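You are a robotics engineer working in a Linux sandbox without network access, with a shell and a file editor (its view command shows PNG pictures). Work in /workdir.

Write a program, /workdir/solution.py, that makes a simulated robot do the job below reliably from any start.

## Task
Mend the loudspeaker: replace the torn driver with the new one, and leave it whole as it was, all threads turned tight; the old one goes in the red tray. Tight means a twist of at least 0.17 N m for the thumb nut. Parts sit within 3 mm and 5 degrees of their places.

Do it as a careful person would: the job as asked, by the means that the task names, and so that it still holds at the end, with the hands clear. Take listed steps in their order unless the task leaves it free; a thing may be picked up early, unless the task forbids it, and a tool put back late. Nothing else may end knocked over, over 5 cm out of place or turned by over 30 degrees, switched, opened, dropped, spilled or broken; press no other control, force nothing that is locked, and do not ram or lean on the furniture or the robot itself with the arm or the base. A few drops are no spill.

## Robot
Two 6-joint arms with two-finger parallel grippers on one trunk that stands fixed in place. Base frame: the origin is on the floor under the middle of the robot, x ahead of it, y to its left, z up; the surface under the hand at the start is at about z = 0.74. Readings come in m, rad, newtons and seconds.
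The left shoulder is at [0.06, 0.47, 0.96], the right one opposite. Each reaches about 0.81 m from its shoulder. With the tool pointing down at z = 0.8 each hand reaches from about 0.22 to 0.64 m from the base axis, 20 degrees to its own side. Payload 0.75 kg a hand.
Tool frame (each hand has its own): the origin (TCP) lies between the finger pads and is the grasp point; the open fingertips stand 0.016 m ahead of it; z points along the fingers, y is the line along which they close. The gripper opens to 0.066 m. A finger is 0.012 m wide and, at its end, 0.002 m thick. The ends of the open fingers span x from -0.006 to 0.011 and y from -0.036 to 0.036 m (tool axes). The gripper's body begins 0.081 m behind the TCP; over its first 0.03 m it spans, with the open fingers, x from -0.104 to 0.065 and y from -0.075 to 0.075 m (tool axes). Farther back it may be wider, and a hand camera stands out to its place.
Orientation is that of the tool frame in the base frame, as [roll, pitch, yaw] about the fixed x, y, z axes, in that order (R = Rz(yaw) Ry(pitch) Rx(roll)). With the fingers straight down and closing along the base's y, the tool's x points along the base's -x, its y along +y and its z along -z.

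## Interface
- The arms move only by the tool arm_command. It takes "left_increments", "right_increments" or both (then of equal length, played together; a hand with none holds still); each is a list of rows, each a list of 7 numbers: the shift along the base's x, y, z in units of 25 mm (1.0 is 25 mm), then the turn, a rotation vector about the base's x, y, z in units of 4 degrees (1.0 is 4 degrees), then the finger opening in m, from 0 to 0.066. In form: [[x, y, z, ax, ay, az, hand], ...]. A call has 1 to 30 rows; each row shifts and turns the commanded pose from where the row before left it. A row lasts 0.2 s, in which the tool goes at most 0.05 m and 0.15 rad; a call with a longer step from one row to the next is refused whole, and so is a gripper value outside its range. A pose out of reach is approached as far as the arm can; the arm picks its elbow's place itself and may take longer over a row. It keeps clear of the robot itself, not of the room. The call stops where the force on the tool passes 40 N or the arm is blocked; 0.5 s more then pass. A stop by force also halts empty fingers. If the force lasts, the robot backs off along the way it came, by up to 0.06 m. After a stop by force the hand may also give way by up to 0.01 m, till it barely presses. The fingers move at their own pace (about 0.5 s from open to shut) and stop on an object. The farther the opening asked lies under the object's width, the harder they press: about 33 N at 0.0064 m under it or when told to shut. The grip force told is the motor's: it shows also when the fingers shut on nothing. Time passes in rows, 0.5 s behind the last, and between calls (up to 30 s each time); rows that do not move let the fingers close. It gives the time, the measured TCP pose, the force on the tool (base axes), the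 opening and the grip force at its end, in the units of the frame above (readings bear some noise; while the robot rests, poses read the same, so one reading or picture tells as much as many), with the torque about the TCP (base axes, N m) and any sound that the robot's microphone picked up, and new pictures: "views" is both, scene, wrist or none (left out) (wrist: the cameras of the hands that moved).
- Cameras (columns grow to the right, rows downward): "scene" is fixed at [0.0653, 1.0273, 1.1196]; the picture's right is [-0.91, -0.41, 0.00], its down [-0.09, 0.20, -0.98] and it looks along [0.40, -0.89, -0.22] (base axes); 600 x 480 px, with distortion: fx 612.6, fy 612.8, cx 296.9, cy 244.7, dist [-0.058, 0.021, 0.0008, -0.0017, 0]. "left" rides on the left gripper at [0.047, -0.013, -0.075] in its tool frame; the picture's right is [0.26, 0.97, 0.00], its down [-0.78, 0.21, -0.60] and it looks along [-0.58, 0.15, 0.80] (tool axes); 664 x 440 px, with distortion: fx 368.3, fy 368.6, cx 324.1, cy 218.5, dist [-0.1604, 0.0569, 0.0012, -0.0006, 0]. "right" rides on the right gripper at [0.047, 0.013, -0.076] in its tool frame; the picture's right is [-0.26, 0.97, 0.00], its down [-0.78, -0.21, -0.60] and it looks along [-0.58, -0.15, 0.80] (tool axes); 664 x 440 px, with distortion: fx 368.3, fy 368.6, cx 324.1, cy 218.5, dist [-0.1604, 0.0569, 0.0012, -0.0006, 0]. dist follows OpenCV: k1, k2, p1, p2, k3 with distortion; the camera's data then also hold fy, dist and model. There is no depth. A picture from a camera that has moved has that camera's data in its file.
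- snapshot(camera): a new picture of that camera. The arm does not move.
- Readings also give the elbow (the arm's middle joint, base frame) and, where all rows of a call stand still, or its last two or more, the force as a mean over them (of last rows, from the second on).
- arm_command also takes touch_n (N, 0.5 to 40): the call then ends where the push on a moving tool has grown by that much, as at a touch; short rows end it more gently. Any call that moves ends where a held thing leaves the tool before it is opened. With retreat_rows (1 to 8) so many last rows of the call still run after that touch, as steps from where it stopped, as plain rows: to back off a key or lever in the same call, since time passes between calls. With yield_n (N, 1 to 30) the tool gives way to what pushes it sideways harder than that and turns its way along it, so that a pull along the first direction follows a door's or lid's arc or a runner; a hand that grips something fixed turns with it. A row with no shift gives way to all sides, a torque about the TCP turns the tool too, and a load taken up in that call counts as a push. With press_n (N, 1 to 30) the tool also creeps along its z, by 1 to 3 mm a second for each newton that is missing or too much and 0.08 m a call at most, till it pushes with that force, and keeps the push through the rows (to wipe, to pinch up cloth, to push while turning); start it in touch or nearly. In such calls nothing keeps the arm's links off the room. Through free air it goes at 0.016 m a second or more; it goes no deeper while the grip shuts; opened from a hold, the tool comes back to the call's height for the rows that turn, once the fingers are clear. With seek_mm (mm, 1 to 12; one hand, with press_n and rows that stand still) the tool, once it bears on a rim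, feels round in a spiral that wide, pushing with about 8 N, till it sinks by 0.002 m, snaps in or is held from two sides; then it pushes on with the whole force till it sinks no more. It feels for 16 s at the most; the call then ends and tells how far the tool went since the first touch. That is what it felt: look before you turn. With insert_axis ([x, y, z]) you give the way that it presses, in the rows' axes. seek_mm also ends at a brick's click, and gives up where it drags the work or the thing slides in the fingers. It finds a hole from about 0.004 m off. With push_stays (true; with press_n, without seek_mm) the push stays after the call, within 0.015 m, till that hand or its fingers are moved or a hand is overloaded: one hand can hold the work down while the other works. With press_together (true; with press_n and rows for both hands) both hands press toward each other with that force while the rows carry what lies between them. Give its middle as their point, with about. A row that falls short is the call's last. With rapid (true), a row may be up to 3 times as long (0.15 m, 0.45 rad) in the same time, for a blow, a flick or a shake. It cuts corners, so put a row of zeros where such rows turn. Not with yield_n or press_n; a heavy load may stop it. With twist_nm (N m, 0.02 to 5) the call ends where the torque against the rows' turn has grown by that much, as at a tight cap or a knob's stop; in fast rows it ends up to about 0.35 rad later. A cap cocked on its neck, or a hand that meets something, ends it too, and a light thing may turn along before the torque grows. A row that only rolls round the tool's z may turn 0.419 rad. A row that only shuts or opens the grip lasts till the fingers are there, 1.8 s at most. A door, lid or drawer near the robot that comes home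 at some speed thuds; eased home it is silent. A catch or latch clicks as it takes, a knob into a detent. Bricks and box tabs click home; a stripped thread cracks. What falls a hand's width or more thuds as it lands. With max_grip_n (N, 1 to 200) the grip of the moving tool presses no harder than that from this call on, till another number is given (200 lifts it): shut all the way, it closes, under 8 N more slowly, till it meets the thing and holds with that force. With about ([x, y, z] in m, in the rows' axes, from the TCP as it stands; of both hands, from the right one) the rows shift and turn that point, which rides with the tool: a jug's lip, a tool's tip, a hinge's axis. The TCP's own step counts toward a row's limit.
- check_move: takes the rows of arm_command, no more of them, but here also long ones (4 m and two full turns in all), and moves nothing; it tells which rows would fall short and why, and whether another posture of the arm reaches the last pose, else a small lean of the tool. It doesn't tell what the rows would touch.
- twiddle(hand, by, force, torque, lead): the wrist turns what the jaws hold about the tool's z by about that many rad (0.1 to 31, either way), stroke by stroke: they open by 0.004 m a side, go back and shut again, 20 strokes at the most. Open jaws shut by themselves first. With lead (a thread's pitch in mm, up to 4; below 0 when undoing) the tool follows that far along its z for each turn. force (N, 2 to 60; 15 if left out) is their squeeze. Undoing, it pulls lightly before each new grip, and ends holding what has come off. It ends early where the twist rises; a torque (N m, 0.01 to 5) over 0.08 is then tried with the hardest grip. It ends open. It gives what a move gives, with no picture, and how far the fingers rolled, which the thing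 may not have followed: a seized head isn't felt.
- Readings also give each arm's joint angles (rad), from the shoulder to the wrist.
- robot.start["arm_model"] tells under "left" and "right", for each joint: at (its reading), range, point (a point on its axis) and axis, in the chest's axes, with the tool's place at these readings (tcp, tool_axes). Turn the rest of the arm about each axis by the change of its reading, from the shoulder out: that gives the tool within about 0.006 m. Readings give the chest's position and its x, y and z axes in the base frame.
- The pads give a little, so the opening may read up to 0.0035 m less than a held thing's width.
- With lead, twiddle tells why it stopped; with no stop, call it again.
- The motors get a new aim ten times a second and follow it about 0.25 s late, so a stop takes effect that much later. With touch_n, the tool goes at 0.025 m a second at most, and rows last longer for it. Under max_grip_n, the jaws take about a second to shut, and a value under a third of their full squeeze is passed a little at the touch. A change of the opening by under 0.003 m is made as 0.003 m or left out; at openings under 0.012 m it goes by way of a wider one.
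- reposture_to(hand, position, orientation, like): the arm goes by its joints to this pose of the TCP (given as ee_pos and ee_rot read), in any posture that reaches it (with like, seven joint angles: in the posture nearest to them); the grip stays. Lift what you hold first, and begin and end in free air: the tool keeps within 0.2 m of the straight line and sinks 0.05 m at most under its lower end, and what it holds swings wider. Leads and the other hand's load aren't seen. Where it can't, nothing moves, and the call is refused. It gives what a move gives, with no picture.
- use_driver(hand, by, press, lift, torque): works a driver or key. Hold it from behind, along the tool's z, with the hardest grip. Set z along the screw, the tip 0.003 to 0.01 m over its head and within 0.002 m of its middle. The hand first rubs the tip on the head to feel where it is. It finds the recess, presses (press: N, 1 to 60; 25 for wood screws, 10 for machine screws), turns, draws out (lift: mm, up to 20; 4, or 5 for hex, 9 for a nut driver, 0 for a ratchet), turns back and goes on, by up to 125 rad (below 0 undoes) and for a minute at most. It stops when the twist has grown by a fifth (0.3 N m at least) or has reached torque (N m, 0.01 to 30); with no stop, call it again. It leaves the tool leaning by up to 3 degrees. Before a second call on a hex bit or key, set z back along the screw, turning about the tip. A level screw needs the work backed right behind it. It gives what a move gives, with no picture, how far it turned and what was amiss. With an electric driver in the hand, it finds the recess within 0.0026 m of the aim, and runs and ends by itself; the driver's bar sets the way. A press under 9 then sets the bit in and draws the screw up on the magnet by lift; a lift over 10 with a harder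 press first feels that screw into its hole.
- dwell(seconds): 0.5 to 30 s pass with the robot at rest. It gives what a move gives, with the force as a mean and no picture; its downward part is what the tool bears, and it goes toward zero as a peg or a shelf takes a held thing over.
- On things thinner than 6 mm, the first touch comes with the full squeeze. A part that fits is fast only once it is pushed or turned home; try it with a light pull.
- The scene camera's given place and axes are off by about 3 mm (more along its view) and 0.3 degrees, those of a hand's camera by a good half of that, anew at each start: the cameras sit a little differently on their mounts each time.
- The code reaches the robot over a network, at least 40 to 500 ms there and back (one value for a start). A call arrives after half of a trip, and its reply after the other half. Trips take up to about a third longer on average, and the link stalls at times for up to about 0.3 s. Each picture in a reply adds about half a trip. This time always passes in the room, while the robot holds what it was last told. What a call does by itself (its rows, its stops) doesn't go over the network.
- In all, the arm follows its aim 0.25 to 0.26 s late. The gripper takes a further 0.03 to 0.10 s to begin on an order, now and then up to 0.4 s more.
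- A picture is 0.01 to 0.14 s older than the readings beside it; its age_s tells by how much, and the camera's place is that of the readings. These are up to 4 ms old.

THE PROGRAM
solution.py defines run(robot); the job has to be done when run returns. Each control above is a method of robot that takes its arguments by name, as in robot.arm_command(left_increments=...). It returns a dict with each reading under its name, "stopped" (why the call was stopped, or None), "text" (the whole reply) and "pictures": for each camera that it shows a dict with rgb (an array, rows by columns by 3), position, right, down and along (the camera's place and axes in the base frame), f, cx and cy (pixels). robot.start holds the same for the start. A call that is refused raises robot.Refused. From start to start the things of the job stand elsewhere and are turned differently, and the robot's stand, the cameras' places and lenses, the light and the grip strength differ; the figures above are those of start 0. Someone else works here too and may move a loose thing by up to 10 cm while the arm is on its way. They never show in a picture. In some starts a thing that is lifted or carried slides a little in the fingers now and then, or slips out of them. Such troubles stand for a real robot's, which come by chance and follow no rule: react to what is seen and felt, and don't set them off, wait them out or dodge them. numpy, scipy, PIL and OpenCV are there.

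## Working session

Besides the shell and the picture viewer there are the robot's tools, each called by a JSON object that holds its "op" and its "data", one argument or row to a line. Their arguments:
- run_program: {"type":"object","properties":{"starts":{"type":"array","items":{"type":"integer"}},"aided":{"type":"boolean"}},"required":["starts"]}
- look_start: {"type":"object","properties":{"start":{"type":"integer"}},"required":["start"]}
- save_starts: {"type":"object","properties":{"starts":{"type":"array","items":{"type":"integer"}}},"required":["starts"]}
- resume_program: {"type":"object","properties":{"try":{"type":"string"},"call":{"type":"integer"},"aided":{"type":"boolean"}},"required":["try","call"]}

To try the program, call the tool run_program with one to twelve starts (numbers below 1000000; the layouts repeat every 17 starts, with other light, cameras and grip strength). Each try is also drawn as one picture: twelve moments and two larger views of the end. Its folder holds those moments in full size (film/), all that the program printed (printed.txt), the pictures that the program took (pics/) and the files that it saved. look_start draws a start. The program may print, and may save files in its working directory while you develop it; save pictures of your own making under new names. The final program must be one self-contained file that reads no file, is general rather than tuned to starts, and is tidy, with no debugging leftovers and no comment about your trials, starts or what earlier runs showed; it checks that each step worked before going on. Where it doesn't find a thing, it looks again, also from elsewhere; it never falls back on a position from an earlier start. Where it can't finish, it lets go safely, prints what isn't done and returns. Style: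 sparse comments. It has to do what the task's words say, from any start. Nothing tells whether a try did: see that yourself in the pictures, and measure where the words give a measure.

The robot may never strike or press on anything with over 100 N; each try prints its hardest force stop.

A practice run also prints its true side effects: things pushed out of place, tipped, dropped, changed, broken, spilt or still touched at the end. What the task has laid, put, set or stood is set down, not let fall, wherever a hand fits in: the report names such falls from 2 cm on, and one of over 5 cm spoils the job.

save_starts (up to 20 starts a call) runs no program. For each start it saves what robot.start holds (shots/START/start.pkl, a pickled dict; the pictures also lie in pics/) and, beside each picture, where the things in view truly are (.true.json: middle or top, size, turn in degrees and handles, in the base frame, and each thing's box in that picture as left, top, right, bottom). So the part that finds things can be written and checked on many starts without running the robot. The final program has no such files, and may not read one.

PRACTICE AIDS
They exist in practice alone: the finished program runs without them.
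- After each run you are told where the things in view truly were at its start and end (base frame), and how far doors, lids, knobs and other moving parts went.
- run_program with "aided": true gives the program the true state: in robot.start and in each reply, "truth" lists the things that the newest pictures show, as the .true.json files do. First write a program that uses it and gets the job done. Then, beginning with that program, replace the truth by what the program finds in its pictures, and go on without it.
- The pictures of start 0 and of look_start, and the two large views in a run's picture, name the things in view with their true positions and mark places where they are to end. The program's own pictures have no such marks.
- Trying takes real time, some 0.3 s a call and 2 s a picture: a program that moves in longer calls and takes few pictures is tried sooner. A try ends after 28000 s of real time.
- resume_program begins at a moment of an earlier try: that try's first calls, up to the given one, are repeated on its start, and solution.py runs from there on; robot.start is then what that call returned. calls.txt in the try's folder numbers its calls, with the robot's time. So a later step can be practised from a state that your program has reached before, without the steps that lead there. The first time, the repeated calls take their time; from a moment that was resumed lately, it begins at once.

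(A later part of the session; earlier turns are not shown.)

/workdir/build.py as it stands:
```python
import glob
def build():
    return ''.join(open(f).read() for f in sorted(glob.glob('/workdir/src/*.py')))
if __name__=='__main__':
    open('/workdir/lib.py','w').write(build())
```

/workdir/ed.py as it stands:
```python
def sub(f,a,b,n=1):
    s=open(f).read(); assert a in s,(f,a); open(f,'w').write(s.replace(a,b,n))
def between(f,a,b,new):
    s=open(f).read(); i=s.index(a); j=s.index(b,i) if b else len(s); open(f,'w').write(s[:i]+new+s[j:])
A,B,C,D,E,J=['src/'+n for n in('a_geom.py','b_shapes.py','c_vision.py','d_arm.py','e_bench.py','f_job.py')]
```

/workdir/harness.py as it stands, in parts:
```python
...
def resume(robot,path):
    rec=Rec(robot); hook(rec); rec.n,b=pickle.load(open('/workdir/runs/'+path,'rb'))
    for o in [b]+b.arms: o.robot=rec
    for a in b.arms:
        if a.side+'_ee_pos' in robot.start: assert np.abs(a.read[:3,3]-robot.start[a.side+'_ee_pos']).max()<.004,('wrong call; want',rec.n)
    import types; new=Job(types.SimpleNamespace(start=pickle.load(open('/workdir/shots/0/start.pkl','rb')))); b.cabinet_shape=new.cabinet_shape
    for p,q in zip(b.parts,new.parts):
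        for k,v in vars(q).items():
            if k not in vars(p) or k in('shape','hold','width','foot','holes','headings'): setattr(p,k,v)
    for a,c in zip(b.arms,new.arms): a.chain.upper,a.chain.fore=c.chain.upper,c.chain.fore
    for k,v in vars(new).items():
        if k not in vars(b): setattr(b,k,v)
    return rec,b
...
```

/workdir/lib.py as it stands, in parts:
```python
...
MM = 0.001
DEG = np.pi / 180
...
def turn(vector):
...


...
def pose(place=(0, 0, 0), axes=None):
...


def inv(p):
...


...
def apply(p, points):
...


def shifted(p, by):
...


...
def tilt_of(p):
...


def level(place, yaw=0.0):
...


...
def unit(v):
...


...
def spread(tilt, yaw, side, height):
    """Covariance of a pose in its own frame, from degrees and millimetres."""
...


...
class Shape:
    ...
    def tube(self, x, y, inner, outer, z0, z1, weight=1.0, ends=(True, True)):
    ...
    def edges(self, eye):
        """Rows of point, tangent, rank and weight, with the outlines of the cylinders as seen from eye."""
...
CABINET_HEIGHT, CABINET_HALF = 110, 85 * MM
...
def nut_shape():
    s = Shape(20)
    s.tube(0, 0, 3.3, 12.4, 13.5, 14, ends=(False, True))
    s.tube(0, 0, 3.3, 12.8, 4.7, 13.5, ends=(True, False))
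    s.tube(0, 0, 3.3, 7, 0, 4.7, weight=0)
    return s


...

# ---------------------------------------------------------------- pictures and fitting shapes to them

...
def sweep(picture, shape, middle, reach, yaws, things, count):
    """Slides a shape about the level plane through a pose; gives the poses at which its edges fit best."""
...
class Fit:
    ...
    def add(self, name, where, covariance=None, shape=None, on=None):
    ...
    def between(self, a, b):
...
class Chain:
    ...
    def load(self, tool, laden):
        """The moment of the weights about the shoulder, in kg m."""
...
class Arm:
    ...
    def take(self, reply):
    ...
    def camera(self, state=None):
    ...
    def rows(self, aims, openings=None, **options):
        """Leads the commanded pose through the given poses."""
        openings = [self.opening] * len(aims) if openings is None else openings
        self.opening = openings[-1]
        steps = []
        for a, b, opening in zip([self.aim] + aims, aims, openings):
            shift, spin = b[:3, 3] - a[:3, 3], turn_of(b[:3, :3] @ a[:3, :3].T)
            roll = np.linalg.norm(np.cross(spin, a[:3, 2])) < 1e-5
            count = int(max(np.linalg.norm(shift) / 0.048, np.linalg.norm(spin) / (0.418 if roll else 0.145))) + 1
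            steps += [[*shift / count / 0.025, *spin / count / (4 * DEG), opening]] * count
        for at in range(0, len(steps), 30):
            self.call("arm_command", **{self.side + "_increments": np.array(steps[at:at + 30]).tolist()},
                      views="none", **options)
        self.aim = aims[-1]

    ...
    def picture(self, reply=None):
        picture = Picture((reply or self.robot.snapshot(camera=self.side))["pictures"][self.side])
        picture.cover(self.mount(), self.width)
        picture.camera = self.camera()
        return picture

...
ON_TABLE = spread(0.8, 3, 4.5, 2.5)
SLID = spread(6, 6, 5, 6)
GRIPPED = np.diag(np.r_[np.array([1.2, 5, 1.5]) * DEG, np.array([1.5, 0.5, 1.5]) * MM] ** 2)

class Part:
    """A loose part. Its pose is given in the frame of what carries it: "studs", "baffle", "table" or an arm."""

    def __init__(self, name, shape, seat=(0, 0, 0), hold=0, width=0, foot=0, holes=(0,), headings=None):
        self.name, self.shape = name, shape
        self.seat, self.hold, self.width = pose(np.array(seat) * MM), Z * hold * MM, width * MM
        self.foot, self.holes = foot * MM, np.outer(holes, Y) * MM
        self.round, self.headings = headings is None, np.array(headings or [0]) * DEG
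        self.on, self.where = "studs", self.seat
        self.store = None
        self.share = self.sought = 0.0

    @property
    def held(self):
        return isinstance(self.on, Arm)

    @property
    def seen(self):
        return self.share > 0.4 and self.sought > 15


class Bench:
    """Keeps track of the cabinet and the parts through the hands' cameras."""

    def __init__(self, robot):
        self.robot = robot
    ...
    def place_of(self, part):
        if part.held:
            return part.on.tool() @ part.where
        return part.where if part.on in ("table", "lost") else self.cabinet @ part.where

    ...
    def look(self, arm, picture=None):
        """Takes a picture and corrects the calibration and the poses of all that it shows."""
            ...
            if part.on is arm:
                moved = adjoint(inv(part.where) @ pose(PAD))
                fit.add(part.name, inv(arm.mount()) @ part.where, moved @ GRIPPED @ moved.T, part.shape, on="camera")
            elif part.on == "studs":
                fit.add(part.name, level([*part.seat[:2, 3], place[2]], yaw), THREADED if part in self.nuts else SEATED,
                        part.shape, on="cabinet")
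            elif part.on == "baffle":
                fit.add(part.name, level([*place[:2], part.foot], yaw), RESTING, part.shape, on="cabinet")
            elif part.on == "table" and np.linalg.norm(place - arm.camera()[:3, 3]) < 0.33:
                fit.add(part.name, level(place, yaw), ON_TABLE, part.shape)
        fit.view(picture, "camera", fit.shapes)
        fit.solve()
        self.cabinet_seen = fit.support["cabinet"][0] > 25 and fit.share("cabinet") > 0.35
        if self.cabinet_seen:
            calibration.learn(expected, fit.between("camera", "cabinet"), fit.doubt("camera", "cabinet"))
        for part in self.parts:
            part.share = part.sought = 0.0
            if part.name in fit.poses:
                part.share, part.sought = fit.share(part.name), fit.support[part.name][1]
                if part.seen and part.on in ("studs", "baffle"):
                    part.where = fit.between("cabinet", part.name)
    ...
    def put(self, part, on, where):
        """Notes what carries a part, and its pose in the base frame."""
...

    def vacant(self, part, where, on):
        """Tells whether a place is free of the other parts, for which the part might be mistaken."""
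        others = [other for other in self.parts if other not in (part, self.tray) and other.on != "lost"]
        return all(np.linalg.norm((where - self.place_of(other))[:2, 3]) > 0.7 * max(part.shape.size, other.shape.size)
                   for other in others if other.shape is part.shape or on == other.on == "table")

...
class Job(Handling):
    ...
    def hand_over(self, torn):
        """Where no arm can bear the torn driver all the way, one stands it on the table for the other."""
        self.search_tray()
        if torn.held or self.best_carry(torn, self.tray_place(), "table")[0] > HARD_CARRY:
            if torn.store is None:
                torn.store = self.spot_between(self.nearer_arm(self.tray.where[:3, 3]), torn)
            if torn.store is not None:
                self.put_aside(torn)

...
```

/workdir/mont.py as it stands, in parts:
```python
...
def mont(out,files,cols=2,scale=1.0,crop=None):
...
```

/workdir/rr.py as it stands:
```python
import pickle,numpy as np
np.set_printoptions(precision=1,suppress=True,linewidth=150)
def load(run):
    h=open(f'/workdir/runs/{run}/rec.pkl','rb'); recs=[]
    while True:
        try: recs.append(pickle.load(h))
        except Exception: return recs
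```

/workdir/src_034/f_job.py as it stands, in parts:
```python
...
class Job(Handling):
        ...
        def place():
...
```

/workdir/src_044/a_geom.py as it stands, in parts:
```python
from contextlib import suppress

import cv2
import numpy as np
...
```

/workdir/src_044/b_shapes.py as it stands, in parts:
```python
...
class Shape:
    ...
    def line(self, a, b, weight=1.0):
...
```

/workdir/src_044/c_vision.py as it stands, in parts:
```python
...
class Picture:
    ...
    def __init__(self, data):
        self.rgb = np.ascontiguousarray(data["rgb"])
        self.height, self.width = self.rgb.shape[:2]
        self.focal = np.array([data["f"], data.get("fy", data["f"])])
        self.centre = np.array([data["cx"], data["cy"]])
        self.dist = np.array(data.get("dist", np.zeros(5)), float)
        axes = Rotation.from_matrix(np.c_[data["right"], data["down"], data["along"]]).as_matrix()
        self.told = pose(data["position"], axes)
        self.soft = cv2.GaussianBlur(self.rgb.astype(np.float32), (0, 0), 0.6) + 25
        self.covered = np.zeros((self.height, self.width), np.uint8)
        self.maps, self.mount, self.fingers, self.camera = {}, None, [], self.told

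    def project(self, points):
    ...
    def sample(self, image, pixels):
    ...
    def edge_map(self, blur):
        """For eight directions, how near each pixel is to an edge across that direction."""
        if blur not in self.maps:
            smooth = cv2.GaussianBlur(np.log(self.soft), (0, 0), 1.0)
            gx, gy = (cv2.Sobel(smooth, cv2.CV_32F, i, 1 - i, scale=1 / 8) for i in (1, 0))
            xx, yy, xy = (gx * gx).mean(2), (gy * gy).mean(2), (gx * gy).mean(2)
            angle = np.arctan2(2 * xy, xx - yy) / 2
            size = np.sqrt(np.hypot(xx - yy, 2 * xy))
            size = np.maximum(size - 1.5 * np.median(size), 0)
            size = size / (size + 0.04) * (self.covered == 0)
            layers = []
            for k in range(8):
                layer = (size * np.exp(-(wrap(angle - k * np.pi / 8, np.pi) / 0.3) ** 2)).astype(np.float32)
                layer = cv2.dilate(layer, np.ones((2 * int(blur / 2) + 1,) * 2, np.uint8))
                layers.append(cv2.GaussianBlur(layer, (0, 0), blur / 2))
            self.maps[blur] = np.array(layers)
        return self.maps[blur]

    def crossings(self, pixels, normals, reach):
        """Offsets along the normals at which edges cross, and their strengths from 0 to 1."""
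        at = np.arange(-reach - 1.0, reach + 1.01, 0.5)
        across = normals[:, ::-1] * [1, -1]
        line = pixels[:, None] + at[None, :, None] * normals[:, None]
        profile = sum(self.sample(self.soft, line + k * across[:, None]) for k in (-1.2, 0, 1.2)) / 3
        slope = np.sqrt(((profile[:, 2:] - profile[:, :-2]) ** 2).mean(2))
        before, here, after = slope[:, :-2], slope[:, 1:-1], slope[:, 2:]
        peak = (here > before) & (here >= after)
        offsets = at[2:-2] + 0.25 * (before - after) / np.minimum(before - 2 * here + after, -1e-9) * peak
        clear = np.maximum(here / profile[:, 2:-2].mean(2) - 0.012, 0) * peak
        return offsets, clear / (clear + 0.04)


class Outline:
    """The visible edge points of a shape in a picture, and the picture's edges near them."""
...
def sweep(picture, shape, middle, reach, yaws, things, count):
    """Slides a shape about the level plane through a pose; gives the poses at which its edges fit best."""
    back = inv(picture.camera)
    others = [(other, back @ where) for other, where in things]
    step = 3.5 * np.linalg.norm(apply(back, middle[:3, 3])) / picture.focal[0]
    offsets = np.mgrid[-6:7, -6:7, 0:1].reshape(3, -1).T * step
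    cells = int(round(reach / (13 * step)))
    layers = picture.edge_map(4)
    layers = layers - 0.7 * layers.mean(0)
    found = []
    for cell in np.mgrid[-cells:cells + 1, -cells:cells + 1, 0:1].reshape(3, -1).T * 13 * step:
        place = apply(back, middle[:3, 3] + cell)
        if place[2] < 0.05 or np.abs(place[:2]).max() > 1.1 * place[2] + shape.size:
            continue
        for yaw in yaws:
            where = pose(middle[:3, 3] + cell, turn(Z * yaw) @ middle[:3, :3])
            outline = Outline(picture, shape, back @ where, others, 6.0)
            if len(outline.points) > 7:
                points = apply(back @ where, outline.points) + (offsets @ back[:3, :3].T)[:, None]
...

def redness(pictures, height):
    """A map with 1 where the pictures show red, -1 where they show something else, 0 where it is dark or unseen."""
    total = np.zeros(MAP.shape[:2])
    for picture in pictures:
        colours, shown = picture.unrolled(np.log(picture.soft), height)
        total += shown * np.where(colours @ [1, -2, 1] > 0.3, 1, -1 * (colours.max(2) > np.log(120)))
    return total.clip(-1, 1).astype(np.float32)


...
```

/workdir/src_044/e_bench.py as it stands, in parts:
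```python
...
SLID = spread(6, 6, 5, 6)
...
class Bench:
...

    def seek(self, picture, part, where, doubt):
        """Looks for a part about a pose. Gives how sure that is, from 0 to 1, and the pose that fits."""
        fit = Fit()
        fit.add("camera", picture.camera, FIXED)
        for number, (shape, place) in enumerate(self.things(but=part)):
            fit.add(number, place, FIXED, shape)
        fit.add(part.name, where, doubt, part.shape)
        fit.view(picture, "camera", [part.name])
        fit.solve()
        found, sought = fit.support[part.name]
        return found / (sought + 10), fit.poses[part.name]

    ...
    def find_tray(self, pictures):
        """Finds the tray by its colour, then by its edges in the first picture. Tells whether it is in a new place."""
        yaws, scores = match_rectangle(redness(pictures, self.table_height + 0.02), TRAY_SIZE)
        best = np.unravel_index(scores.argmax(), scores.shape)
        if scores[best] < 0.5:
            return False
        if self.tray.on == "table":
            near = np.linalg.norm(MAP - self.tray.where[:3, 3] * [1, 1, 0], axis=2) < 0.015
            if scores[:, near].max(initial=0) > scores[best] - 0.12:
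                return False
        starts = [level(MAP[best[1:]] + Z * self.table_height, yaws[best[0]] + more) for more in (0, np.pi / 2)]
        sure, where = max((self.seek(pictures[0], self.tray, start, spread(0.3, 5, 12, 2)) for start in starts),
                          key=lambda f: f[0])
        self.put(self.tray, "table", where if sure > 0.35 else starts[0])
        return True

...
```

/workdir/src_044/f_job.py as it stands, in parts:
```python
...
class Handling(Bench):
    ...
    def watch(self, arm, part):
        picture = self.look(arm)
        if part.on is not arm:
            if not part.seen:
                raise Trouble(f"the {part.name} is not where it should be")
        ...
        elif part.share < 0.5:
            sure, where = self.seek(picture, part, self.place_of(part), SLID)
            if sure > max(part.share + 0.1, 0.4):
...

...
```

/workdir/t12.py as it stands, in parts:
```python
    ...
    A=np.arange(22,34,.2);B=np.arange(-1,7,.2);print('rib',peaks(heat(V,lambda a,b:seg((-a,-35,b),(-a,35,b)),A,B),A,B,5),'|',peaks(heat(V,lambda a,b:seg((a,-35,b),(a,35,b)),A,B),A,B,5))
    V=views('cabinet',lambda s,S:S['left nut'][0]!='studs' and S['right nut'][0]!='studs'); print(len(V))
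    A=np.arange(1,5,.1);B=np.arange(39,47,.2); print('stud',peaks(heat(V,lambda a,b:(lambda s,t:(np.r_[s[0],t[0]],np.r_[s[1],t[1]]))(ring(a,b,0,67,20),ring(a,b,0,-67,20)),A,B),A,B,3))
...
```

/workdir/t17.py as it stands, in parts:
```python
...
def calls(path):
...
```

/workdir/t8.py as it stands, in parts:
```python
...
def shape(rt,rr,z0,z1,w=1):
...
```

View /workdir/v/m.png

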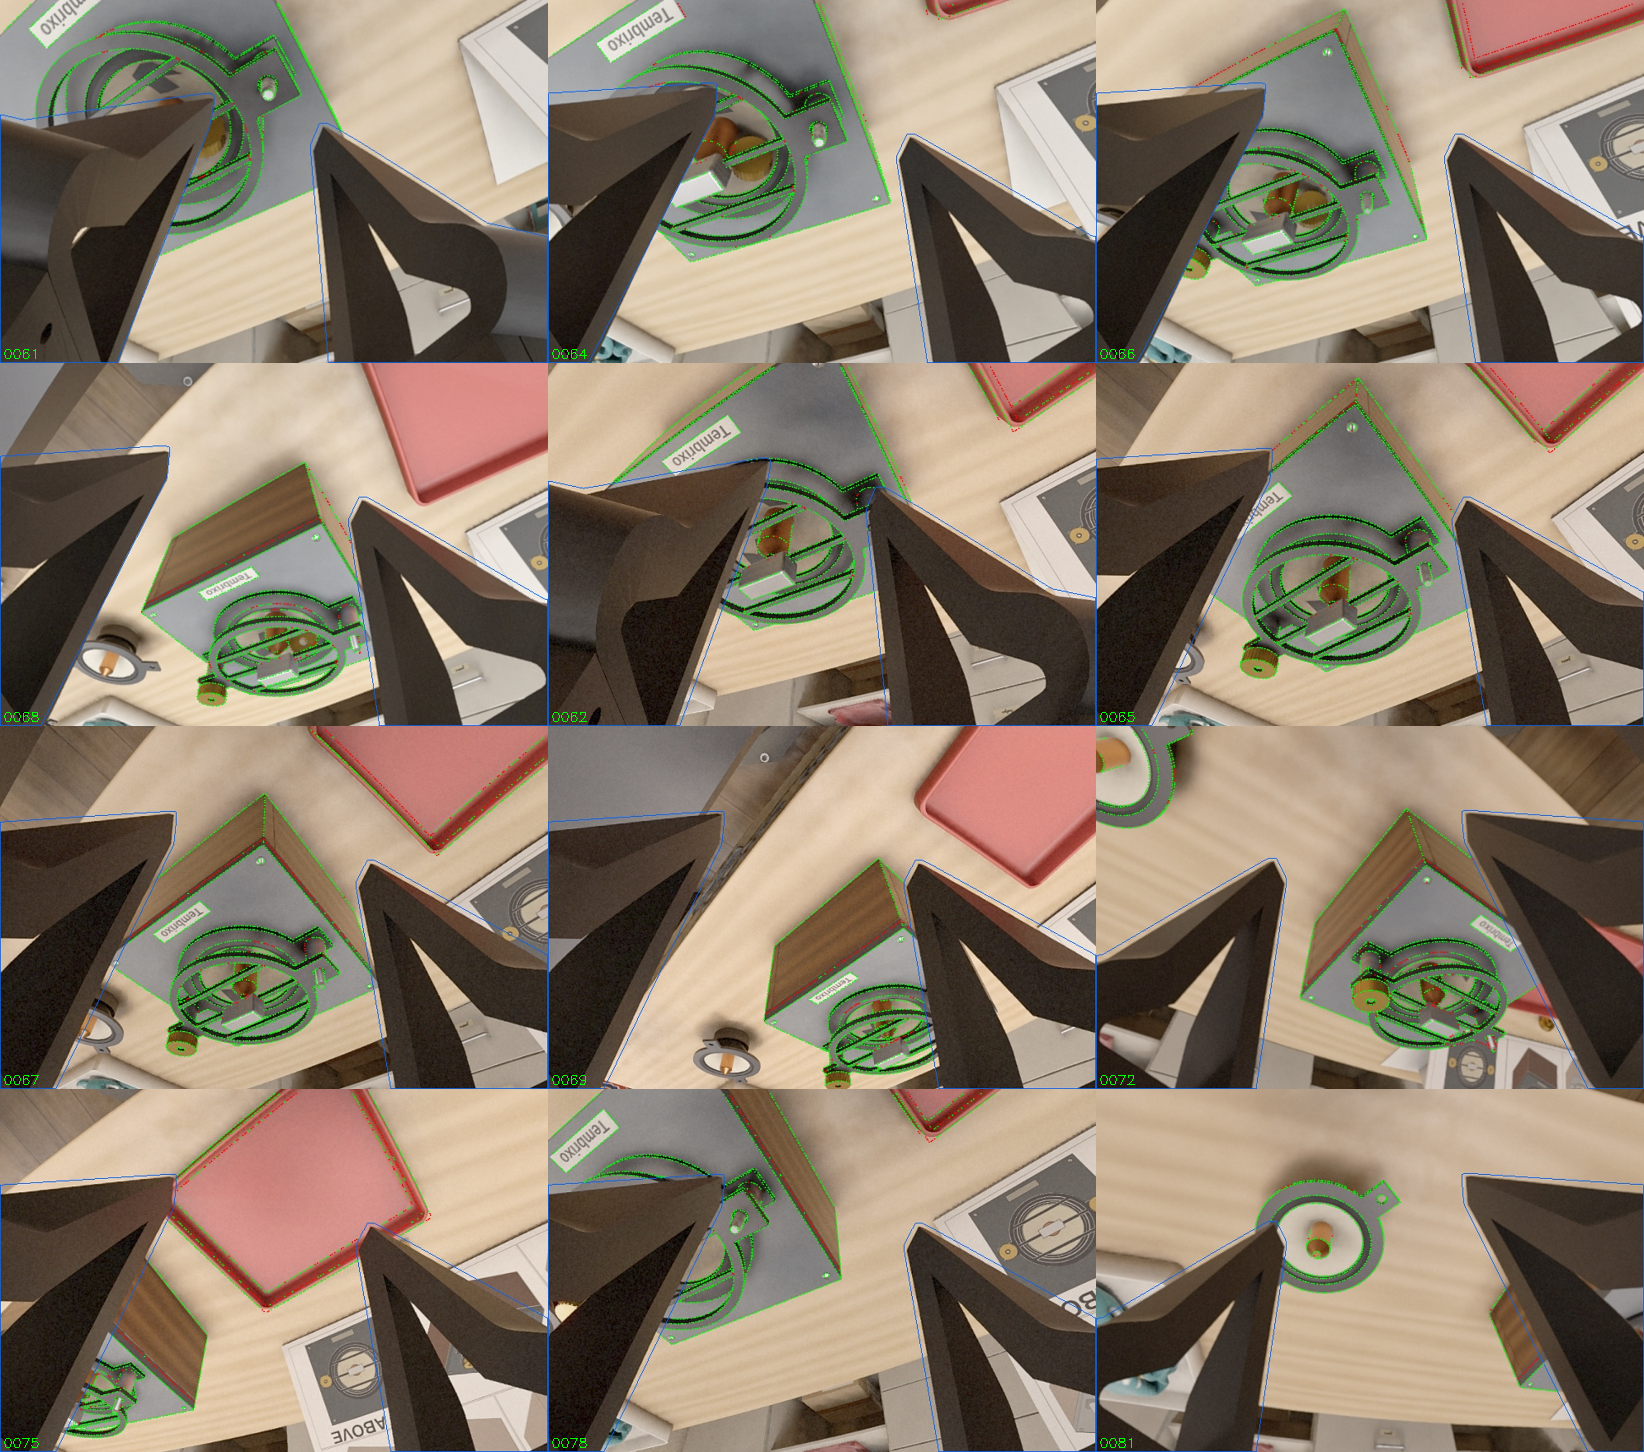

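```bash
cd /workdir && python3 - <<'E'
from ed import *
sub(B,"s.tube(0, 0, 3.3, 7, 0, 4.7, weight=0)","s.tube(0, 0, 3.3, 7, 0, 4.7, ends=(True, False))")
# bench
sub(E,'SLID = spread(6, 6, 5, 6)\n','ASTRAY = spread(4, 4, 4.5, 4.5)\nSLID = spread(6, 6, 5, 6)\n')
sub(E,'''    """A loose part. Its pose is given in the frame of what carries it: "studs", "baffle", "table" or an arm."""
''','''    """A loose part. It is on the "studs", the "baffle", the "table" or an arm, or it is "astray" or "lost".

    Its pose is given in the frame of the cabinet or the tool where these carry it, else in the base frame.
    """
''')
sub(E,'''        return self.share > 0.4 and self.sought > 15
''','''        return self.share > 0.4 and self.sought > 15

    def tipped(self, tilt):
        """The pose of a nut or sleeve that touches a level plane at that tilt."""
        axes = turn(Y * tilt)
        return pose(-Z * (self.shape.edges(Z)[:, :3] @ axes[2]).min(), axes)
''')
sub(E,'''return part.where if part.on in ("table", "lost") else self.cabinet @ part.where''','''return self.cabinet @ part.where if part.on in ("studs", "baffle") else part.where''')
sub(E,'''            elif part.on == "table" and np.linalg.norm(place - arm.camera()[:3, 3]) < 0.33:
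                fit.add(part.name, level(place, yaw), ON_TABLE, part.shape)
''','''            elif part.on == "table" and np.linalg.norm(place - arm.camera()[:3, 3]) < 0.33:
                fit.add(part.name, level(place, yaw), ON_TABLE, part.shape)
            elif part.on == "astray" and np.linalg.norm(place - arm.camera()[:3, 3]) < 0.25:
                fit.add(part.name, part.where, ASTRAY, part.shape)
''')
between(E,'    def vacant(',None,'''    def vacant(self, part, where):
        """Tells whether a place is free of the other parts, for which the part might be mistaken."""
        low = where[2, 3] < self.cabinet[2, 3] - 0.03
        others = [other for other in self.parts if other not in (part, self.tray) and other.on != "lost"]
        return all(np.linalg.norm((where - self.place_of(other))[:2, 3]) > 0.7 * max(part.shape.size, other.shape.size)
                   for other in others if other.shape is part.shape or low and other.on == "table")

    def landings(self, part, near):
        """Ways in which a part may have come to rest: what it is on then, a pose and the doubt about it."""
        table, top = pose([*near[:2], self.table_height + part.foot]), pose([*near[:2], self.cabinet[2, 3]])
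        if not part.round:
            askew = shifted(top, Z * (part.seat[2, 3] + 6 * MM))
            return [("table", table, spread(0.5, 4, 4, 2)), ("astray", askew, spread(8, 4, 4, 6))]
        planes = [table, top] + [shifted(top, Z * 0.03)] * (self.guard.on == "studs")
        return [("astray", plane @ part.tipped(tilt * DEG), spread(doubt, doubt, 4, 4))
                for plane in planes for tilt, doubt in ((0, 3), (60, 10), (100, 10), (180, 3))]

    def spot(self, picture, part, near, reach):
        """Looks for a part at its seat and within that reach of a place. Tells whether it was found."""
        things, cabinet = self.things(but=part), self.cabinet
        sure, where = self.seek(picture, part, cabinet @ part.seat, spread(1, 2, 1.5, 3))
        found = [(sure + 0.1 * (sure > 0.45), where, "studs")]
        for on, middle, doubt in self.landings(part, near):
            span = 180 if not part.round else 360 if abs(middle[2, 2]) < 0.9 else 1
            coarse, fine = (np.arange(0, span, step) * DEG for step in (60, 5 + 5 * part.round))
            for where in sweep(picture, part.shape, middle, reach, coarse, things, 3):
                over_cabinet = np.abs(apply(inv(cabinet), where[:3, 3])[:2]).max() < CABINET_HALF
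                if over_cabinet == (where[2, 3] > cabinet[2, 3] - 0.03):
                    for turned in sweep(picture, part.shape, where, 0, fine, things, 1):
                        found.append((*self.seek(picture, part, turned, doubt), on))
        for sure, where, on in sorted(found, key=lambda f: -f[0]):
            if sure > 0.45 and self.vacant(part, where):
                self.put(part, on, where)
                return True
        return False
''')
E
python3 build.py
cat > t46.py <<'E'
# offline test of spot on the pictures after drops
import sys,pickle,time,types; sys.path.insert(0,'/workdir')
from viz import *
import lib
from rr import load
def dec(r):
    r=dict(r); r['pictures']={c:dict(p,rgb=cv2.imdecode(p['rgb'],1)) for c,p in r.get('pictures',{}).items()}; return r
def fresh(b):
    new=Job(types.SimpleNamespace(start=pickle.load(open('/workdir/shots/0/start.pkl','rb'))))
    for p,q in zip(b.parts,new.parts): p.shape=q.shape
def test(run,ck,name,calls,base=0):
    n,b=pickle.load(open(f'runs/{run}/ck_{ck}.pkl','rb')); fresh(b); L=load(run); part=next(p for p in b.parts if p.name==name)
    b.put(part,'lost',b.place_of(part)); out=[]
    for i in range(n+1,max(calls)+1):
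        nm,k,r=L[i-base]
        if nm=='snapshot':
            if k['camera']=='scene': continue
            arm=b.arms[k['camera']=='right']; p=b.look(arm,arm.picture(dec(r)))
            if i in calls:
                log=[]; old=lib.Bench.seek
                def seek(self,*a): x=old(self,*a); log.append(x); return x
                lib.Bench.seek=seek; t=time.time()
                d=apply(p.camera,unit(np.array([0,-.25,1]))); o=p.camera[:3,3]; 
                near=o+(d-o)*calls[i]; ok=b.spot(p,part,near,0.16); lib.Bench.seek=old
                T=[t_ for t_ in r['truth'] if name.split()[-1] in t_['name'] and 'centre' in t_]
                out.append(f'{run} #{i} {name} {ok} {part.on} {time.time()-t:.0f}s  truth '+' '.join(f"{(apply(inv(b.cabinet),np.array(t_['centre']))/MM).round()}t{t_['tilt']}" for t_ in T))
                for s,w in sorted(log,key=lambda x:-x[0])[:5]: out.append(f'     {s:.2f} {(apply(inv(b.cabinet)@w,part.hold)/MM).round()} t{tilt_of(w)/DEG:.0f}'+' taken'*(not b.vacant(part,w)))
                b.put(part,'lost',b.place_of(part))
        else:
            h=k.get('hand') or next((x[:-11] for x in k if x.endswith('_increments')),None)
            if h: b.arms[h=='right'].take(r)
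    return '\n'.join(out)
CASES=[('044_start48','drop94','left nut',{96:.15,99:.17}),('044_start48','drop208','left sleeve',{214:.17}),('044_start49','drop129','right nut',{134:.17,136:.3,138:.3,140:.3}),
('044_start49','drop392','right sleeve',{394:.15,397:.17}),('044_start50','drop195','left sleeve',{200:.17}),('044_start57','drop182','left sleeve',{188:.17}),
('044_start51','drop137','guard',{142:.17}),('044_start54','drop292','torn driver',{298:.17}),('044_start55','drop526','left nut',{531:.17}),('044_start52','drop253','right sleeve',{256:.17,257:.17,258:.17,259:.17}),
('044_start56','drop60','left nut',{65:.17,72:.3,75:.3}),('044_start47','drop465','right nut',{469:.17,470:.17,471:.17})]
def one(c):
    try: return test(*c)
    except Exception as e:
        import traceback; return str(c)+traceback.format_exc()
if __name__=='__main__':
    from multiprocessing import Pool
    C=[CASES[int(i)] for i in sys.argv[1:]] or CASES
    with Pool(4) as P:
        for o in P.imap(one,C): print(o,flush=True)
E
nproc; time OMP_NUM_THREADS=1 python3 t46.py
```

```text
2
044_start48 #96 left nut True astray 34s  truth [-31.  74.   7.]t180 [ -1. -69.  38.]t0
     0.62 [-27.  76.   3.] t178
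     0.61 [-29.  76.   3.] t3
     0.51 [-32.  76.  10.] t40
     0.49 [29. 22. 13.] t68
     0.46 [-73. -54.  41.] t2
044_start48 #99 left nut True astray 37s  truth [-31.  74.   7.]t180 [ -2. -69.  38.]t0
     0.62 [-29.  76.   4.] t2
     0.61 [-27.  76.   4.] t179
     0.55 [  1. -69.  37.] t1 taken
     0.50 [  1. -69.  38.] t0 taken
     0.48 [-5. 41. 44.] t57
044_start48 #214 left sleeve True astray 17s  truth [-67.  27.   7.]t90 [ -2. -70.  15.]t0
     0.50 [-219.  124. -101.] t103
     0.50 [ -4. -67.  14.] t52 taken
     0.50 [-78.  26.  14.] t105
     0.48 [-32.  72.   9.] t2
     0.48 [-17.  -6.  14.] t55
044_start49 #134 right nut True astray 35s  truth [-58.  64.   6.]t0 [-113. -215. -104.]t180
     0.50 [ 24. -10.  15.] t64
     0.50 [-67.  30.  36.] t4
     0.48 [-64.  37.  30.] t3
     0.48 [-185.   38.  -97.] t104
     0.48 [-75. -16.  14.] t103
044_start49 #136 right nut True astray 30s  truth [-58.  64.   7.]t0 [-113. -215. -103.]t180
     0.66 [-52.  64.   8.] t0 taken
     0.56 [-84. -12.  15.] t109
     0.49 [-52. -22.  43.] t50
     0.47 [ 26. -12.  12.] t55
     0.43 [-55.  58.  12.] t101 taken
044_start49 #138 right nut True astray 28s  truth [-58.  64.   7.]t0 [-112. -215. -103.]t180
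     0.65 [-52.  64.   8.] t0 taken
     0.65 [-52.  64.   8.] t0 taken
     0.57 [-109. -216. -105.] t1
     0.54 [-108. -217. -106.] t179
     0.52 [-190.  -91.  -97.] t97
044_start49 #394 right sleeve True astray 17s  truth [-75.  29.  11.]t0 [-68. -10.   9.]t81
     0.71 [-71.  30.  12.] t0 taken
     0.58 [-71.  30.  10.] t180 taken
     0.53 [-64. -27.  10.] t103
     0.45 [ -1. -71.   8.] t103
     0.41 [-36. -61.  12.] t63
044_start49 #397 right sleeve True astray 17s  truth [-75.  28.  11.]t0 [-67. -10.   9.]t81
     0.56 [-67. -21.  13.] t89
     0.50 [-45. -62.  15.] t59
     0.42 [-54. -73.  10.] t100
     0.41 [ 76. -74. -98.] t88
     0.37 [-24.  35.  12.] t58
044_start50 #200 left sleeve False lost 17s  truth [46. 73.  8.]t90 [ -1. -63.  16.]t0
     0.44 [22. 11. 12.] t63
     0.41 [-23.  63.   9.] t99
     0.33 [ 4. 29.  8.] t107
     0.28 [-8. 22. 10.] t178
     0.26 [ 65. 247. -96.] t54
044_start57 #188 left sleeve True astray 18s  truth [-38.  42.  10.]t74 [ -5. -72.  15.]t0
     0.48 [-21.  -6.  19.] t54
     0.48 [  4. -21.  11.] t59
     0.43 [-77.  30.  10.] t106
     0.43 [-15.  -5.  12.] t1
     0.42 [ -4. -67.  12.] t59 taken
044_start51 #142 guard True astray 16s  truth [ -6. -29.  31.]t15
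     0.69 [ -7. -28.  35.] t15
     0.35 [125. 104. -98.] t0
     0.32 [-25.  50.  42.] t10
     0.26 [ 1. -2. 28.] t2
     0.24 [102.  81. -97.] t0
044_start54 #298 torn driver True astray 12s  truth [  36. -250.  -76.]t0 [-17.   6.  -2.]t8
     0.63 [-14.   0.  15.] t7
     0.42 [-12.   1.   9.] t4
     0.15 [-55. 145. -61.] t0
044_start55 #531 left nut True astray 36s  truth [-25.  71.   7.]t0 [ -0. -63.  38.]t0
     0.62 [-23.  67.   9.] t2
     0.50 [-22.  65.  12.] t49
     0.48 [-74.  21.  17.] t100
     0.48 [-23.  66.   8.] t179
     0.42 [168. 244. -96.] t49
044_start52 #258 right sleeve True studs 18s  truth [-69.  30.  12.]t0 [  1. -65.  16.]t0
     0.66 [  1. -65.  16.] t1
     0.66 [  1. -65.  14.] t179
     0.61 [  0. -66.  17.] t0
     0.52 [-70.  30.   9.] t179 taken
     0.51 [ -2. -69.   6.] t105
044_start56 #65 left nut True astray 28s  truth [ 45. 344. -96.]t90 [  2. -67.  39.]t0
     0.51 [  1. -68.  38.] t1 taken
     0.50 [-75.  18.  15.] t101
     0.49 [-65.   7.  14.] t104
     0.49 [16. 32. 42.] t58
     0.47 [  0. -67.  35.] t1 taken
044_start56 #72 left nut True astray 13s  truth [ 44. 344. -97.]t90 [  2. -66.  38.]t0
     0.56 [  1. -67.  38.] t0 taken
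     0.54 [ 18. -20.  18.] t47
     0.54 [48. 64. 45.] t106
     0.53 [50. 66. 44.] t106
     0.53 [ -4. -42.  43.] t52
044_start56 #75 left nut True astray 13s  truth [ 44. 345. -96.]t90 [  2. -66.  39.]t0
     0.48 [-34.  79.  36.] t178
     0.38 [-1. 66. 36.] t0
     0.30 [ 30. 182. -99.] t110
     0.27 [ -5. 174. -98.] t102
     0.25 [  49.  187. -103.] t1
044_start47 #470 right nut True astray 22s  truth [-55.  65.   7.]t0 [-38. -70.   7.]t0
     0.62 [-36. -66.   9.] t2
     0.55 [-35. -65.  13.] t36
     0.51 [11.  4. 41.] t60
     0.50 [-37. -69.  16.] t7
     0.50 [-74.  -3.  17.] t100
real	2m9.736s
user	3m50.234s
sys	0m1.084s
```

```bash
cd /workdir && cat > t47.py <<'E'
import sys; sys.path.insert(0,'/workdir')
from viz import *
from rr import load
ims=[]
for run,n in [('044_start48',99),('043_start30',64),('044_start49',138),('044_start56',72),('044_start55',531),('044_start47',470),('044_start52',149),('044_start50',200)]:
    L=load(run)
    while L[n][0]!='snapshot': n+=1
    p=list(L[n][2]['pictures'].values())[0]; rgb=cv2.imdecode(p['rgb'],1)
    s=np.log(cv2.GaussianBlur(rgb.astype(np.float32),(0,0),1.2)+25); y=s@[-1,2,-1]; y=y-np.median(y); gb=s@[0,1,-1]; gb-=np.median(gb)
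    m=np.dstack([(gb*600).clip(0,255),(y*800).clip(0,255),255*((y>0.1)&(gb>0.2))]).astype(np.uint8)
    ims+=[rgb[:,:,::-1].copy(),m]
mont('v/m.png',ims,4,0.62)
E
python3 t47.py
```

```text
(no output)
```

View /workdir/v/m.png

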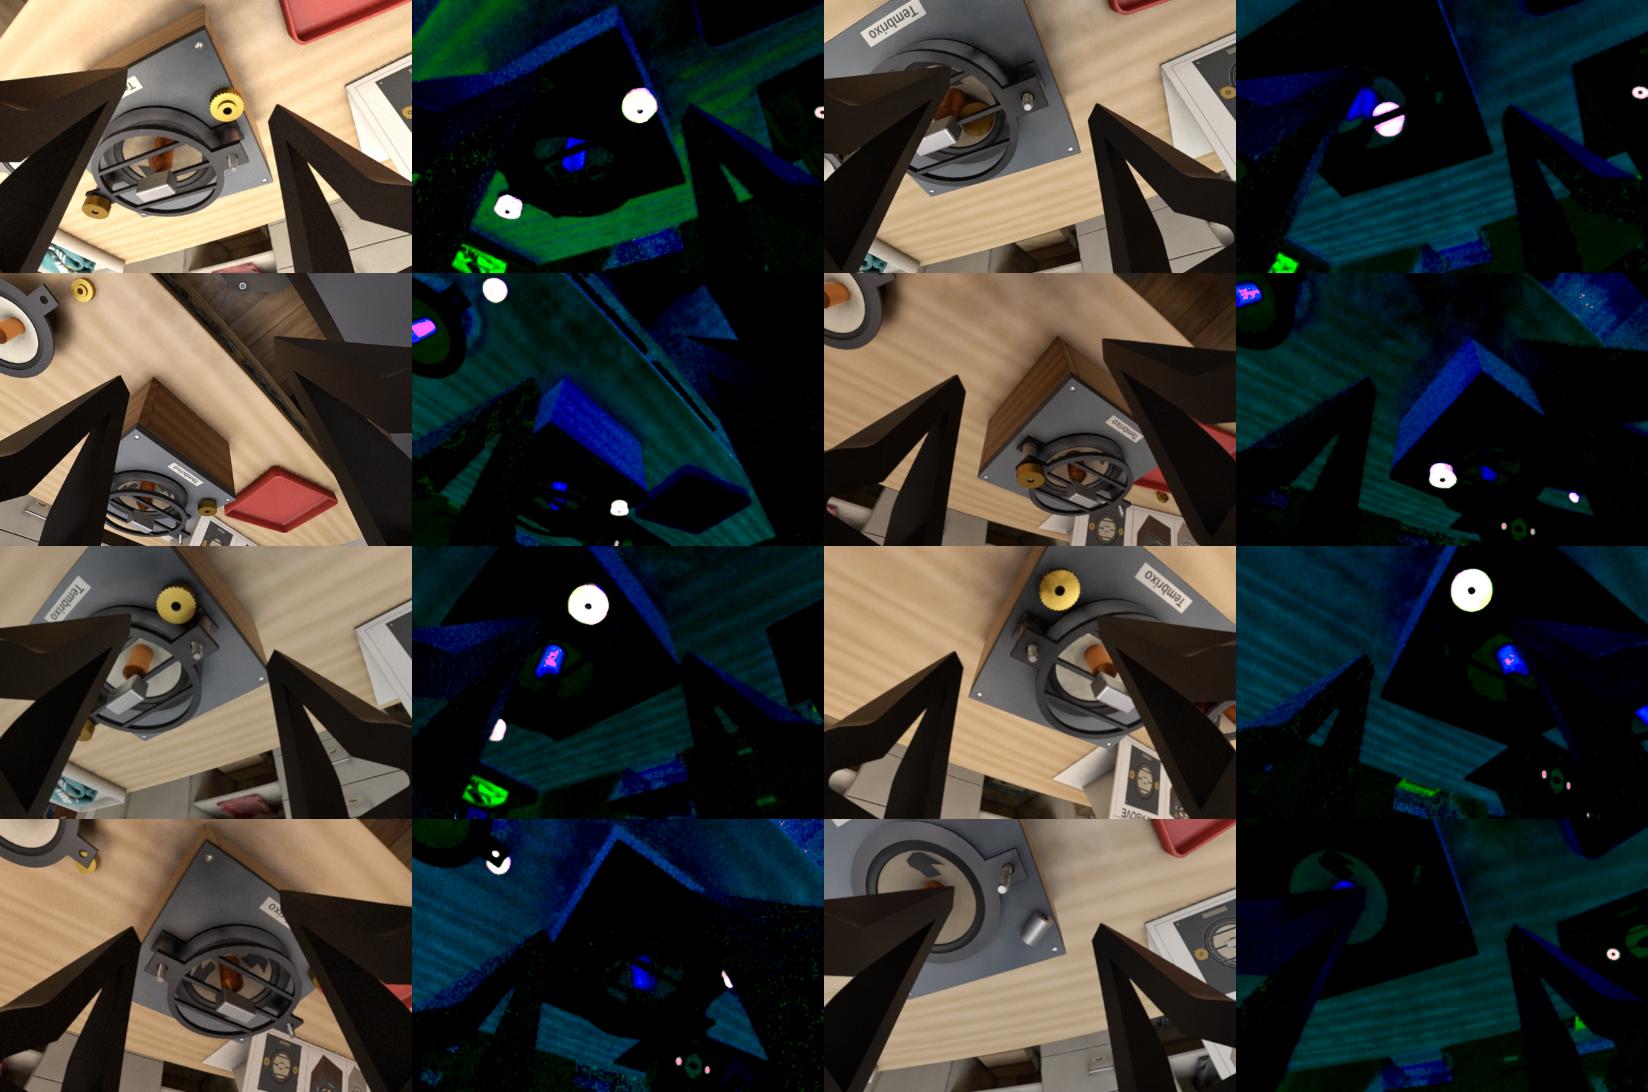

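```bash
cd /workdir && python3 - <<'E'
from ed import *
sub(A,'from contextlib import suppress\n','from contextlib import suppress\nfrom copy import copy\n')
sub(C,'''        self.maps, self.mount, self.fingers, self.camera = {}, None, [], self.told
''','''        self.heeded = np.ones_like(self.covered)
        self.maps, self.mount, self.fingers, self.camera = {}, None, [], self.told

    def narrowed(self, marks):
        """A copy in which only the edges at the marked pixels count."""
        narrow = copy(self)
        narrow.maps, narrow.heeded = {}, marks
        return narrow
''')
sub(C,"size = size / (size + 0.04) * (self.covered == 0)","size = size / (size + 0.04) * (self.covered == 0) * self.heeded")
sub(C,'''        clear = np.maximum(here / profile[:, 2:-2].mean(2) - 0.012, 0) * peak
''','''        clear = np.maximum(here / profile[:, 2:-2].mean(2) - 0.012, 0) * peak * self.sample(self.heeded, line[:, 2:-2])
''')
sub(C,'''    found = []
    for cell in np.mgrid''','''    blank = cv2.distanceTransform(1 - picture.heeded, cv2.DIST_L2, 3) * step / 3.5
    found = []
    for cell in np.mgrid''')
sub(C,'''            continue
        for yaw in yaws:''','''            continue
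        if picture.sample(blank, picture.project(place[None]))[0] > shape.size + 9 * step:
            continue
        for yaw in yaws:''')
sub(C,'''def redness(''','''def brassy(picture):
    """Marks the pixels at or next to brass."""
    hues = np.log(cv2.GaussianBlur(picture.soft, (0, 0), 1.0)) @ np.array([[0, -1], [1, 2], [-1, -1]])
    brass = (hues - np.median(hues, axis=(0, 1)) > 0.2).all(2)
    return cv2.dilate(brass.astype(np.uint8), np.ones((7, 7), np.uint8))


def unexplained(picture, things):
    """Marks the pixels that lie off the edges of known things."""
    placed = [(shape, inv(picture.camera) @ where) for shape, where in things]
    marks = np.ones_like(picture.heeded)
    for shape, where in placed:
        u, v = (Outline(picture, shape, where, placed, 0).pixels + 0.5).astype(int).T
        marks[v, u] = 0
    return cv2.erode(marks, np.ones((3, 3), np.uint8))


def redness(''')
sub(E,'''    def seek(self, picture, part, where, doubt):
        """Looks for a part about a pose. Gives how sure that is, from 0 to 1, and the pose that fits."""
''','''    def seek(self, picture, part, where, doubt):
        """Looks for a part about a pose. Gives how sure that is (0 to 1), the evidence, and the pose that fits."""
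''')
sub(E,"return found / (sought + 10), fit.poses[part.name]","return found / (sought + 10), found - 0.35 * sought, fit.poses[part.name]")
sub(E,'''        sure, where = max((self.seek(pictures[0], self.tray, start, spread(0.3, 5, 12, 2)) for start in starts),
                          key=lambda f: f[0])''','''        sure, _, where = max((self.seek(pictures[0], self.tray, start, spread(0.3, 5, 12, 2)) for start in starts),
                             key=lambda f: f[0])''')
sub(J,"sure, where = self.seek(picture, part, self.place_of(part), SLID)","sure, _, where = self.seek(picture, part, self.place_of(part), SLID)")
between(E,'    def landings(',None,'''    def landings(self, part, near):
        """Ways in which a part may have come to rest: what it is on then, a pose and the doubt about it."""
        table, top = pose([*near[:2], self.table_height + part.foot]), pose([*near[:2], self.cabinet[2, 3]])
        if not part.round:
            askew = shifted(top, Z * (part.seat[2, 3] + 6 * MM))
            return [("table", table, spread(0.5, 4, 4, 2)), ("astray", askew, spread(8, 4, 4, 6))]
        planes = [table, top] + [shifted(top, Z * 0.03)] * (self.guard.on == "studs")
        tilts = (0, 55, 90, 125, 180) if part in self.nuts else (0, 85)
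        return [("astray", plane @ part.tipped(tilt * DEG), spread(10 if tilt % 180 else 3, 4, 4, 4))
                for plane in planes for tilt in tilts]

    def spot(self, picture, part, near, reach):
        """Looks for a part at its seat and within that reach of a place. Tells whether it was found."""
        things, cabinet = self.things(but=part), self.cabinet
        sure, _, where = self.seek(picture, part, cabinet @ part.seat, spread(1, 2, 1.5, 3))
        if sure > 0.5 and self.vacant(part, where):
            self.put(part, "studs", where)
            return True
        if part.round:
            picture = picture.narrowed(brassy(picture) if part in self.nuts else unexplained(picture, things))
        found = []
        for on, middle, doubt in self.landings(part, near):
            span, steps = (360 if abs(middle[2, 2]) < 0.9 else 1, (30, 10)) if part.round else (180, (60, 5))
            coarse, fine = (np.arange(0, span, step) * DEG for step in steps)
            for where in sweep(picture, part.shape, middle, reach, coarse, things, 3):
                over_cabinet = np.abs(apply(inv(cabinet), where[:3, 3])[:2]).max() < CABINET_HALF
                if over_cabinet == (where[2, 3] > cabinet[2, 3] - 0.03):
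                    for turned in sweep(picture, part.shape, where, 0, fine, things, 1):
                        found.append((*self.seek(picture, part, turned, doubt), on))
        for sure, _, where, on in sorted(found, key=lambda f: -f[1]):
            if sure > (0.4 if part.round else 0.45) and self.vacant(part, where):
                self.put(part, on, where)
                return True
        return False
''')
sub('t46.py',"for s,w in sorted(log,key=lambda x:-x[0])[:5]: out.append(f'     {s:.2f} ","for s,e,w in sorted(log,key=lambda x:-x[1])[:4]: out.append(f'     {s:.2f} {e:.0f} ")
sub('t46.py',"Pool(4)","Pool(2)")
sub('t46.py',"b.spot(p,part,near,0.16)","b.spot(p,part,near,0.4 if 'nut' in name else 0.16)")
E
python3 build.py; time OMP_NUM_THREADS=1 python3 t46.py
```

```text
044_start48 #96 left nut True astray 14s  truth [-31.  74.   7.]t180 [ -1. -69.  38.]t0
     0.62 40 [-27.  76.   3.] t178
     0.57 31 [-29.  76.   4.] t3
     0.57 31 [-29.  76.   4.] t3
     0.49 22 [-31.  76.   9.] t39
044_start48 #99 left nut True astray 32s  truth [-31.  74.   7.]t180 [ -2. -69.  38.]t0
     0.61 33 [-27.  76.   4.] t179
     0.59 30 [-29.  76.   4.] t2
     0.59 30 [-29.  76.   4.] t2
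     0.54 26 [-31.  77.  10.] t39
044_start48 #214 left sleeve False lost 7s  truth [-67.  27.   7.]t90 [ -2. -70.  15.]t0
     0.35 3 [-220.  126. -102.] t84
     0.31 0 [-68.  31.   7.] t92
     0.00 0 [-66. 117. -98.] t0
     0.00 0 [ -65.  109. -101.] t85
044_start49 #134 right nut True astray 34s  truth [-58.  64.   6.]t0 [-113. -215. -104.]t180
     0.63 20 [-53.  65.   9.] t1 taken
     0.63 19 [-52.  65.   9.] t1 taken
     0.47 11 [-71.  19.  46.] t43
     0.49 11 [-55.  59.  15.] t110 taken
044_start49 #136 right nut False lost 21s  truth [-58.  64.   7.]t0 [-113. -215. -103.]t180
     0.66 27 [-52.  64.   8.] t0 taken
     0.65 23 [-52.  64.   8.] t0 taken
     0.60 22 [-55.  57.  13.] t2 taken
     0.52 14 [-54.  60.  13.] t111 taken
044_start49 #138 right nut True astray 26s  truth [-58.  64.   7.]t0 [-112. -215. -103.]t180
     0.66 24 [-52.  64.   8.] t0 taken
     0.66 24 [-52.  64.   8.] t0 taken
     0.66 24 [-52.  64.   8.] t0 taken
     0.58 22 [-109. -216. -105.] t1
044_start49 #394 right sleeve False lost 7s  truth [-75.  29.  11.]t0 [-68. -10.   9.]t81
     0.38 5 [ -7. -11.   9.] t84
     0.00 0 [ 64. -73. -98.] t0
     0.30 -1 [-67.  -4.  11.] t0
     0.26 -2 [-16. -25.  13.] t2
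044_start49 #397 right sleeve False lost 7s  truth [-75.  28.  11.]t0 [-67. -10.   9.]t81
     0.28 -2 [-54. -72.   8.] t0
     0.06 -4 [ 0. 89. 10.] t82
     0.13 -7 [ 8. 66. 12.] t1
     0.01 -7 [ 104.  -90. -102.] t86
044_start50 #200 left sleeve False lost 8s  truth [46. 73.  8.]t90 [ -1. -63.  16.]t0
     0.31 1 [-2. 18.  9.] t84
     0.32 1 [ 1. 70. 10.] t81
     0.20 -1 [  62.  230. -100.] t1
     0.12 -9 [177. 243. -98.] t1
044_start57 #188 left sleeve False lost 8s  truth [-38.  42.  10.]t74 [ -5. -72.  15.]t0
     0.34 3 [  5. -20.   8.] t89
     0.34 3 [-217.  130. -103.] t84
     0.33 3 [-16.  -4.  12.] t1
     0.00 -2 [ -62.  118. -101.] t85
044_start51 #142 guard True astray 8s  truth [ -6. -29.  31.]t15
     0.69 263 [ -7. -28.  35.] t15
     0.35 4 [125. 104. -98.] t0
     0.24 2 [102.  81. -97.] t0
     0.32 -1 [-25.  50.  42.] t10
044_start54 #298 torn driver True astray 6s  truth [  36. -250.  -76.]t0 [-17.   6.  -2.]t8
     0.63 259 [-14.   0.  15.] t7
     0.42 73 [-12.   1.   9.] t4
     0.15 -27 [-55. 145. -61.] t0
044_start55 #531 left nut True astray 20s  truth [-25.  71.   7.]t0 [ -0. -63.  38.]t0
     0.56 31 [-23.  67.   9.] t2
     0.52 26 [-27.  73.  23.] t2
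     0.48 23 [-23.  66.   8.] t179
     0.48 23 [-23.  66.   8.] t179
044_start52 #258 right sleeve True studs 0s  truth [-69.  30.  12.]t0 [  1. -65.  16.]t0
     0.61 24 [  0. -66.  17.] t0
044_start56 #65 left nut True astray 33s  truth [ 45. 344. -96.]t90 [  2. -67.  39.]t0
     0.47 11 [ -1. -66.  41.] t121 taken
     0.46 11 [ -1. -65.  43.] t86 taken
     0.57 11 [  1. -68.  38.] t1 taken
     0.46 11 [ -1. -66.  40.] t54 taken
044_start56 #72 left nut True astray 33s  truth [ 44. 344. -97.]t90 [  2. -66.  38.]t0
     0.53 9 [  1. -67.  38.] t0 taken
     0.42 8 [ -1. -68.  42.] t53 taken
     0.41 7 [ -1. -68.  42.] t51 taken
     0.41 6 [ 45. 340. -96.] t54
044_start56 #75 left nut False lost 16s  truth [ 44. 345. -96.]t90 [  2. -66.  39.]t0
     0.38 5 [-1. 66. 36.] t0
     0.35 3 [243. 204. -97.] t79
     0.32 2 [244. 203. -97.] t80
     0.31 1 [235. 207. -98.] t126
044_start47 #470 right nut True astray 29s  truth [-55.  65.   7.]t0 [-38. -70.   7.]t0
     0.69 49 [-35. -64.   7.] t20
     0.70 48 [-35. -64.   7.] t19
     0.67 38 [-35. -64.   8.] t22
     0.59 38 [-36. -66.   9.] t2
real	2m57.223s
user	5m13.370s
sys	0m0.697s
```

```bash
cd /workdir && python3 - <<'E'
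from rr import *
import cv2
from mont import mont
def pic(run,n):
    r=load(run)[n][2]; p=list(r['pictures'].values())[0]; return cv2.imdecode(p['rgb'],1)[:,:,::-1].copy()
def crop(im,u,v,h=50): 
    im=cv2.copyMakeBorder(im,h,h,h,h,0); return cv2.resize(im[v:v+2*h,u:u+2*h],None,fx=4,fy=4,interpolation=cv2.INTER_CUBIC)
mont('v/m.png',[crop(pic('044_start48',214),315,145),crop(pic('044_start49',397),485,85),crop(pic('044_start50',200),343,178),crop(pic('044_start48',99),366,170),crop(pic('044_start55',531),284,97),crop(pic('044_start47',470),380,70),crop(pic('043_start30',64),245,190),crop(pic('044_start49',138),133,30)],4,1)
E
```

```text
(no output)
```

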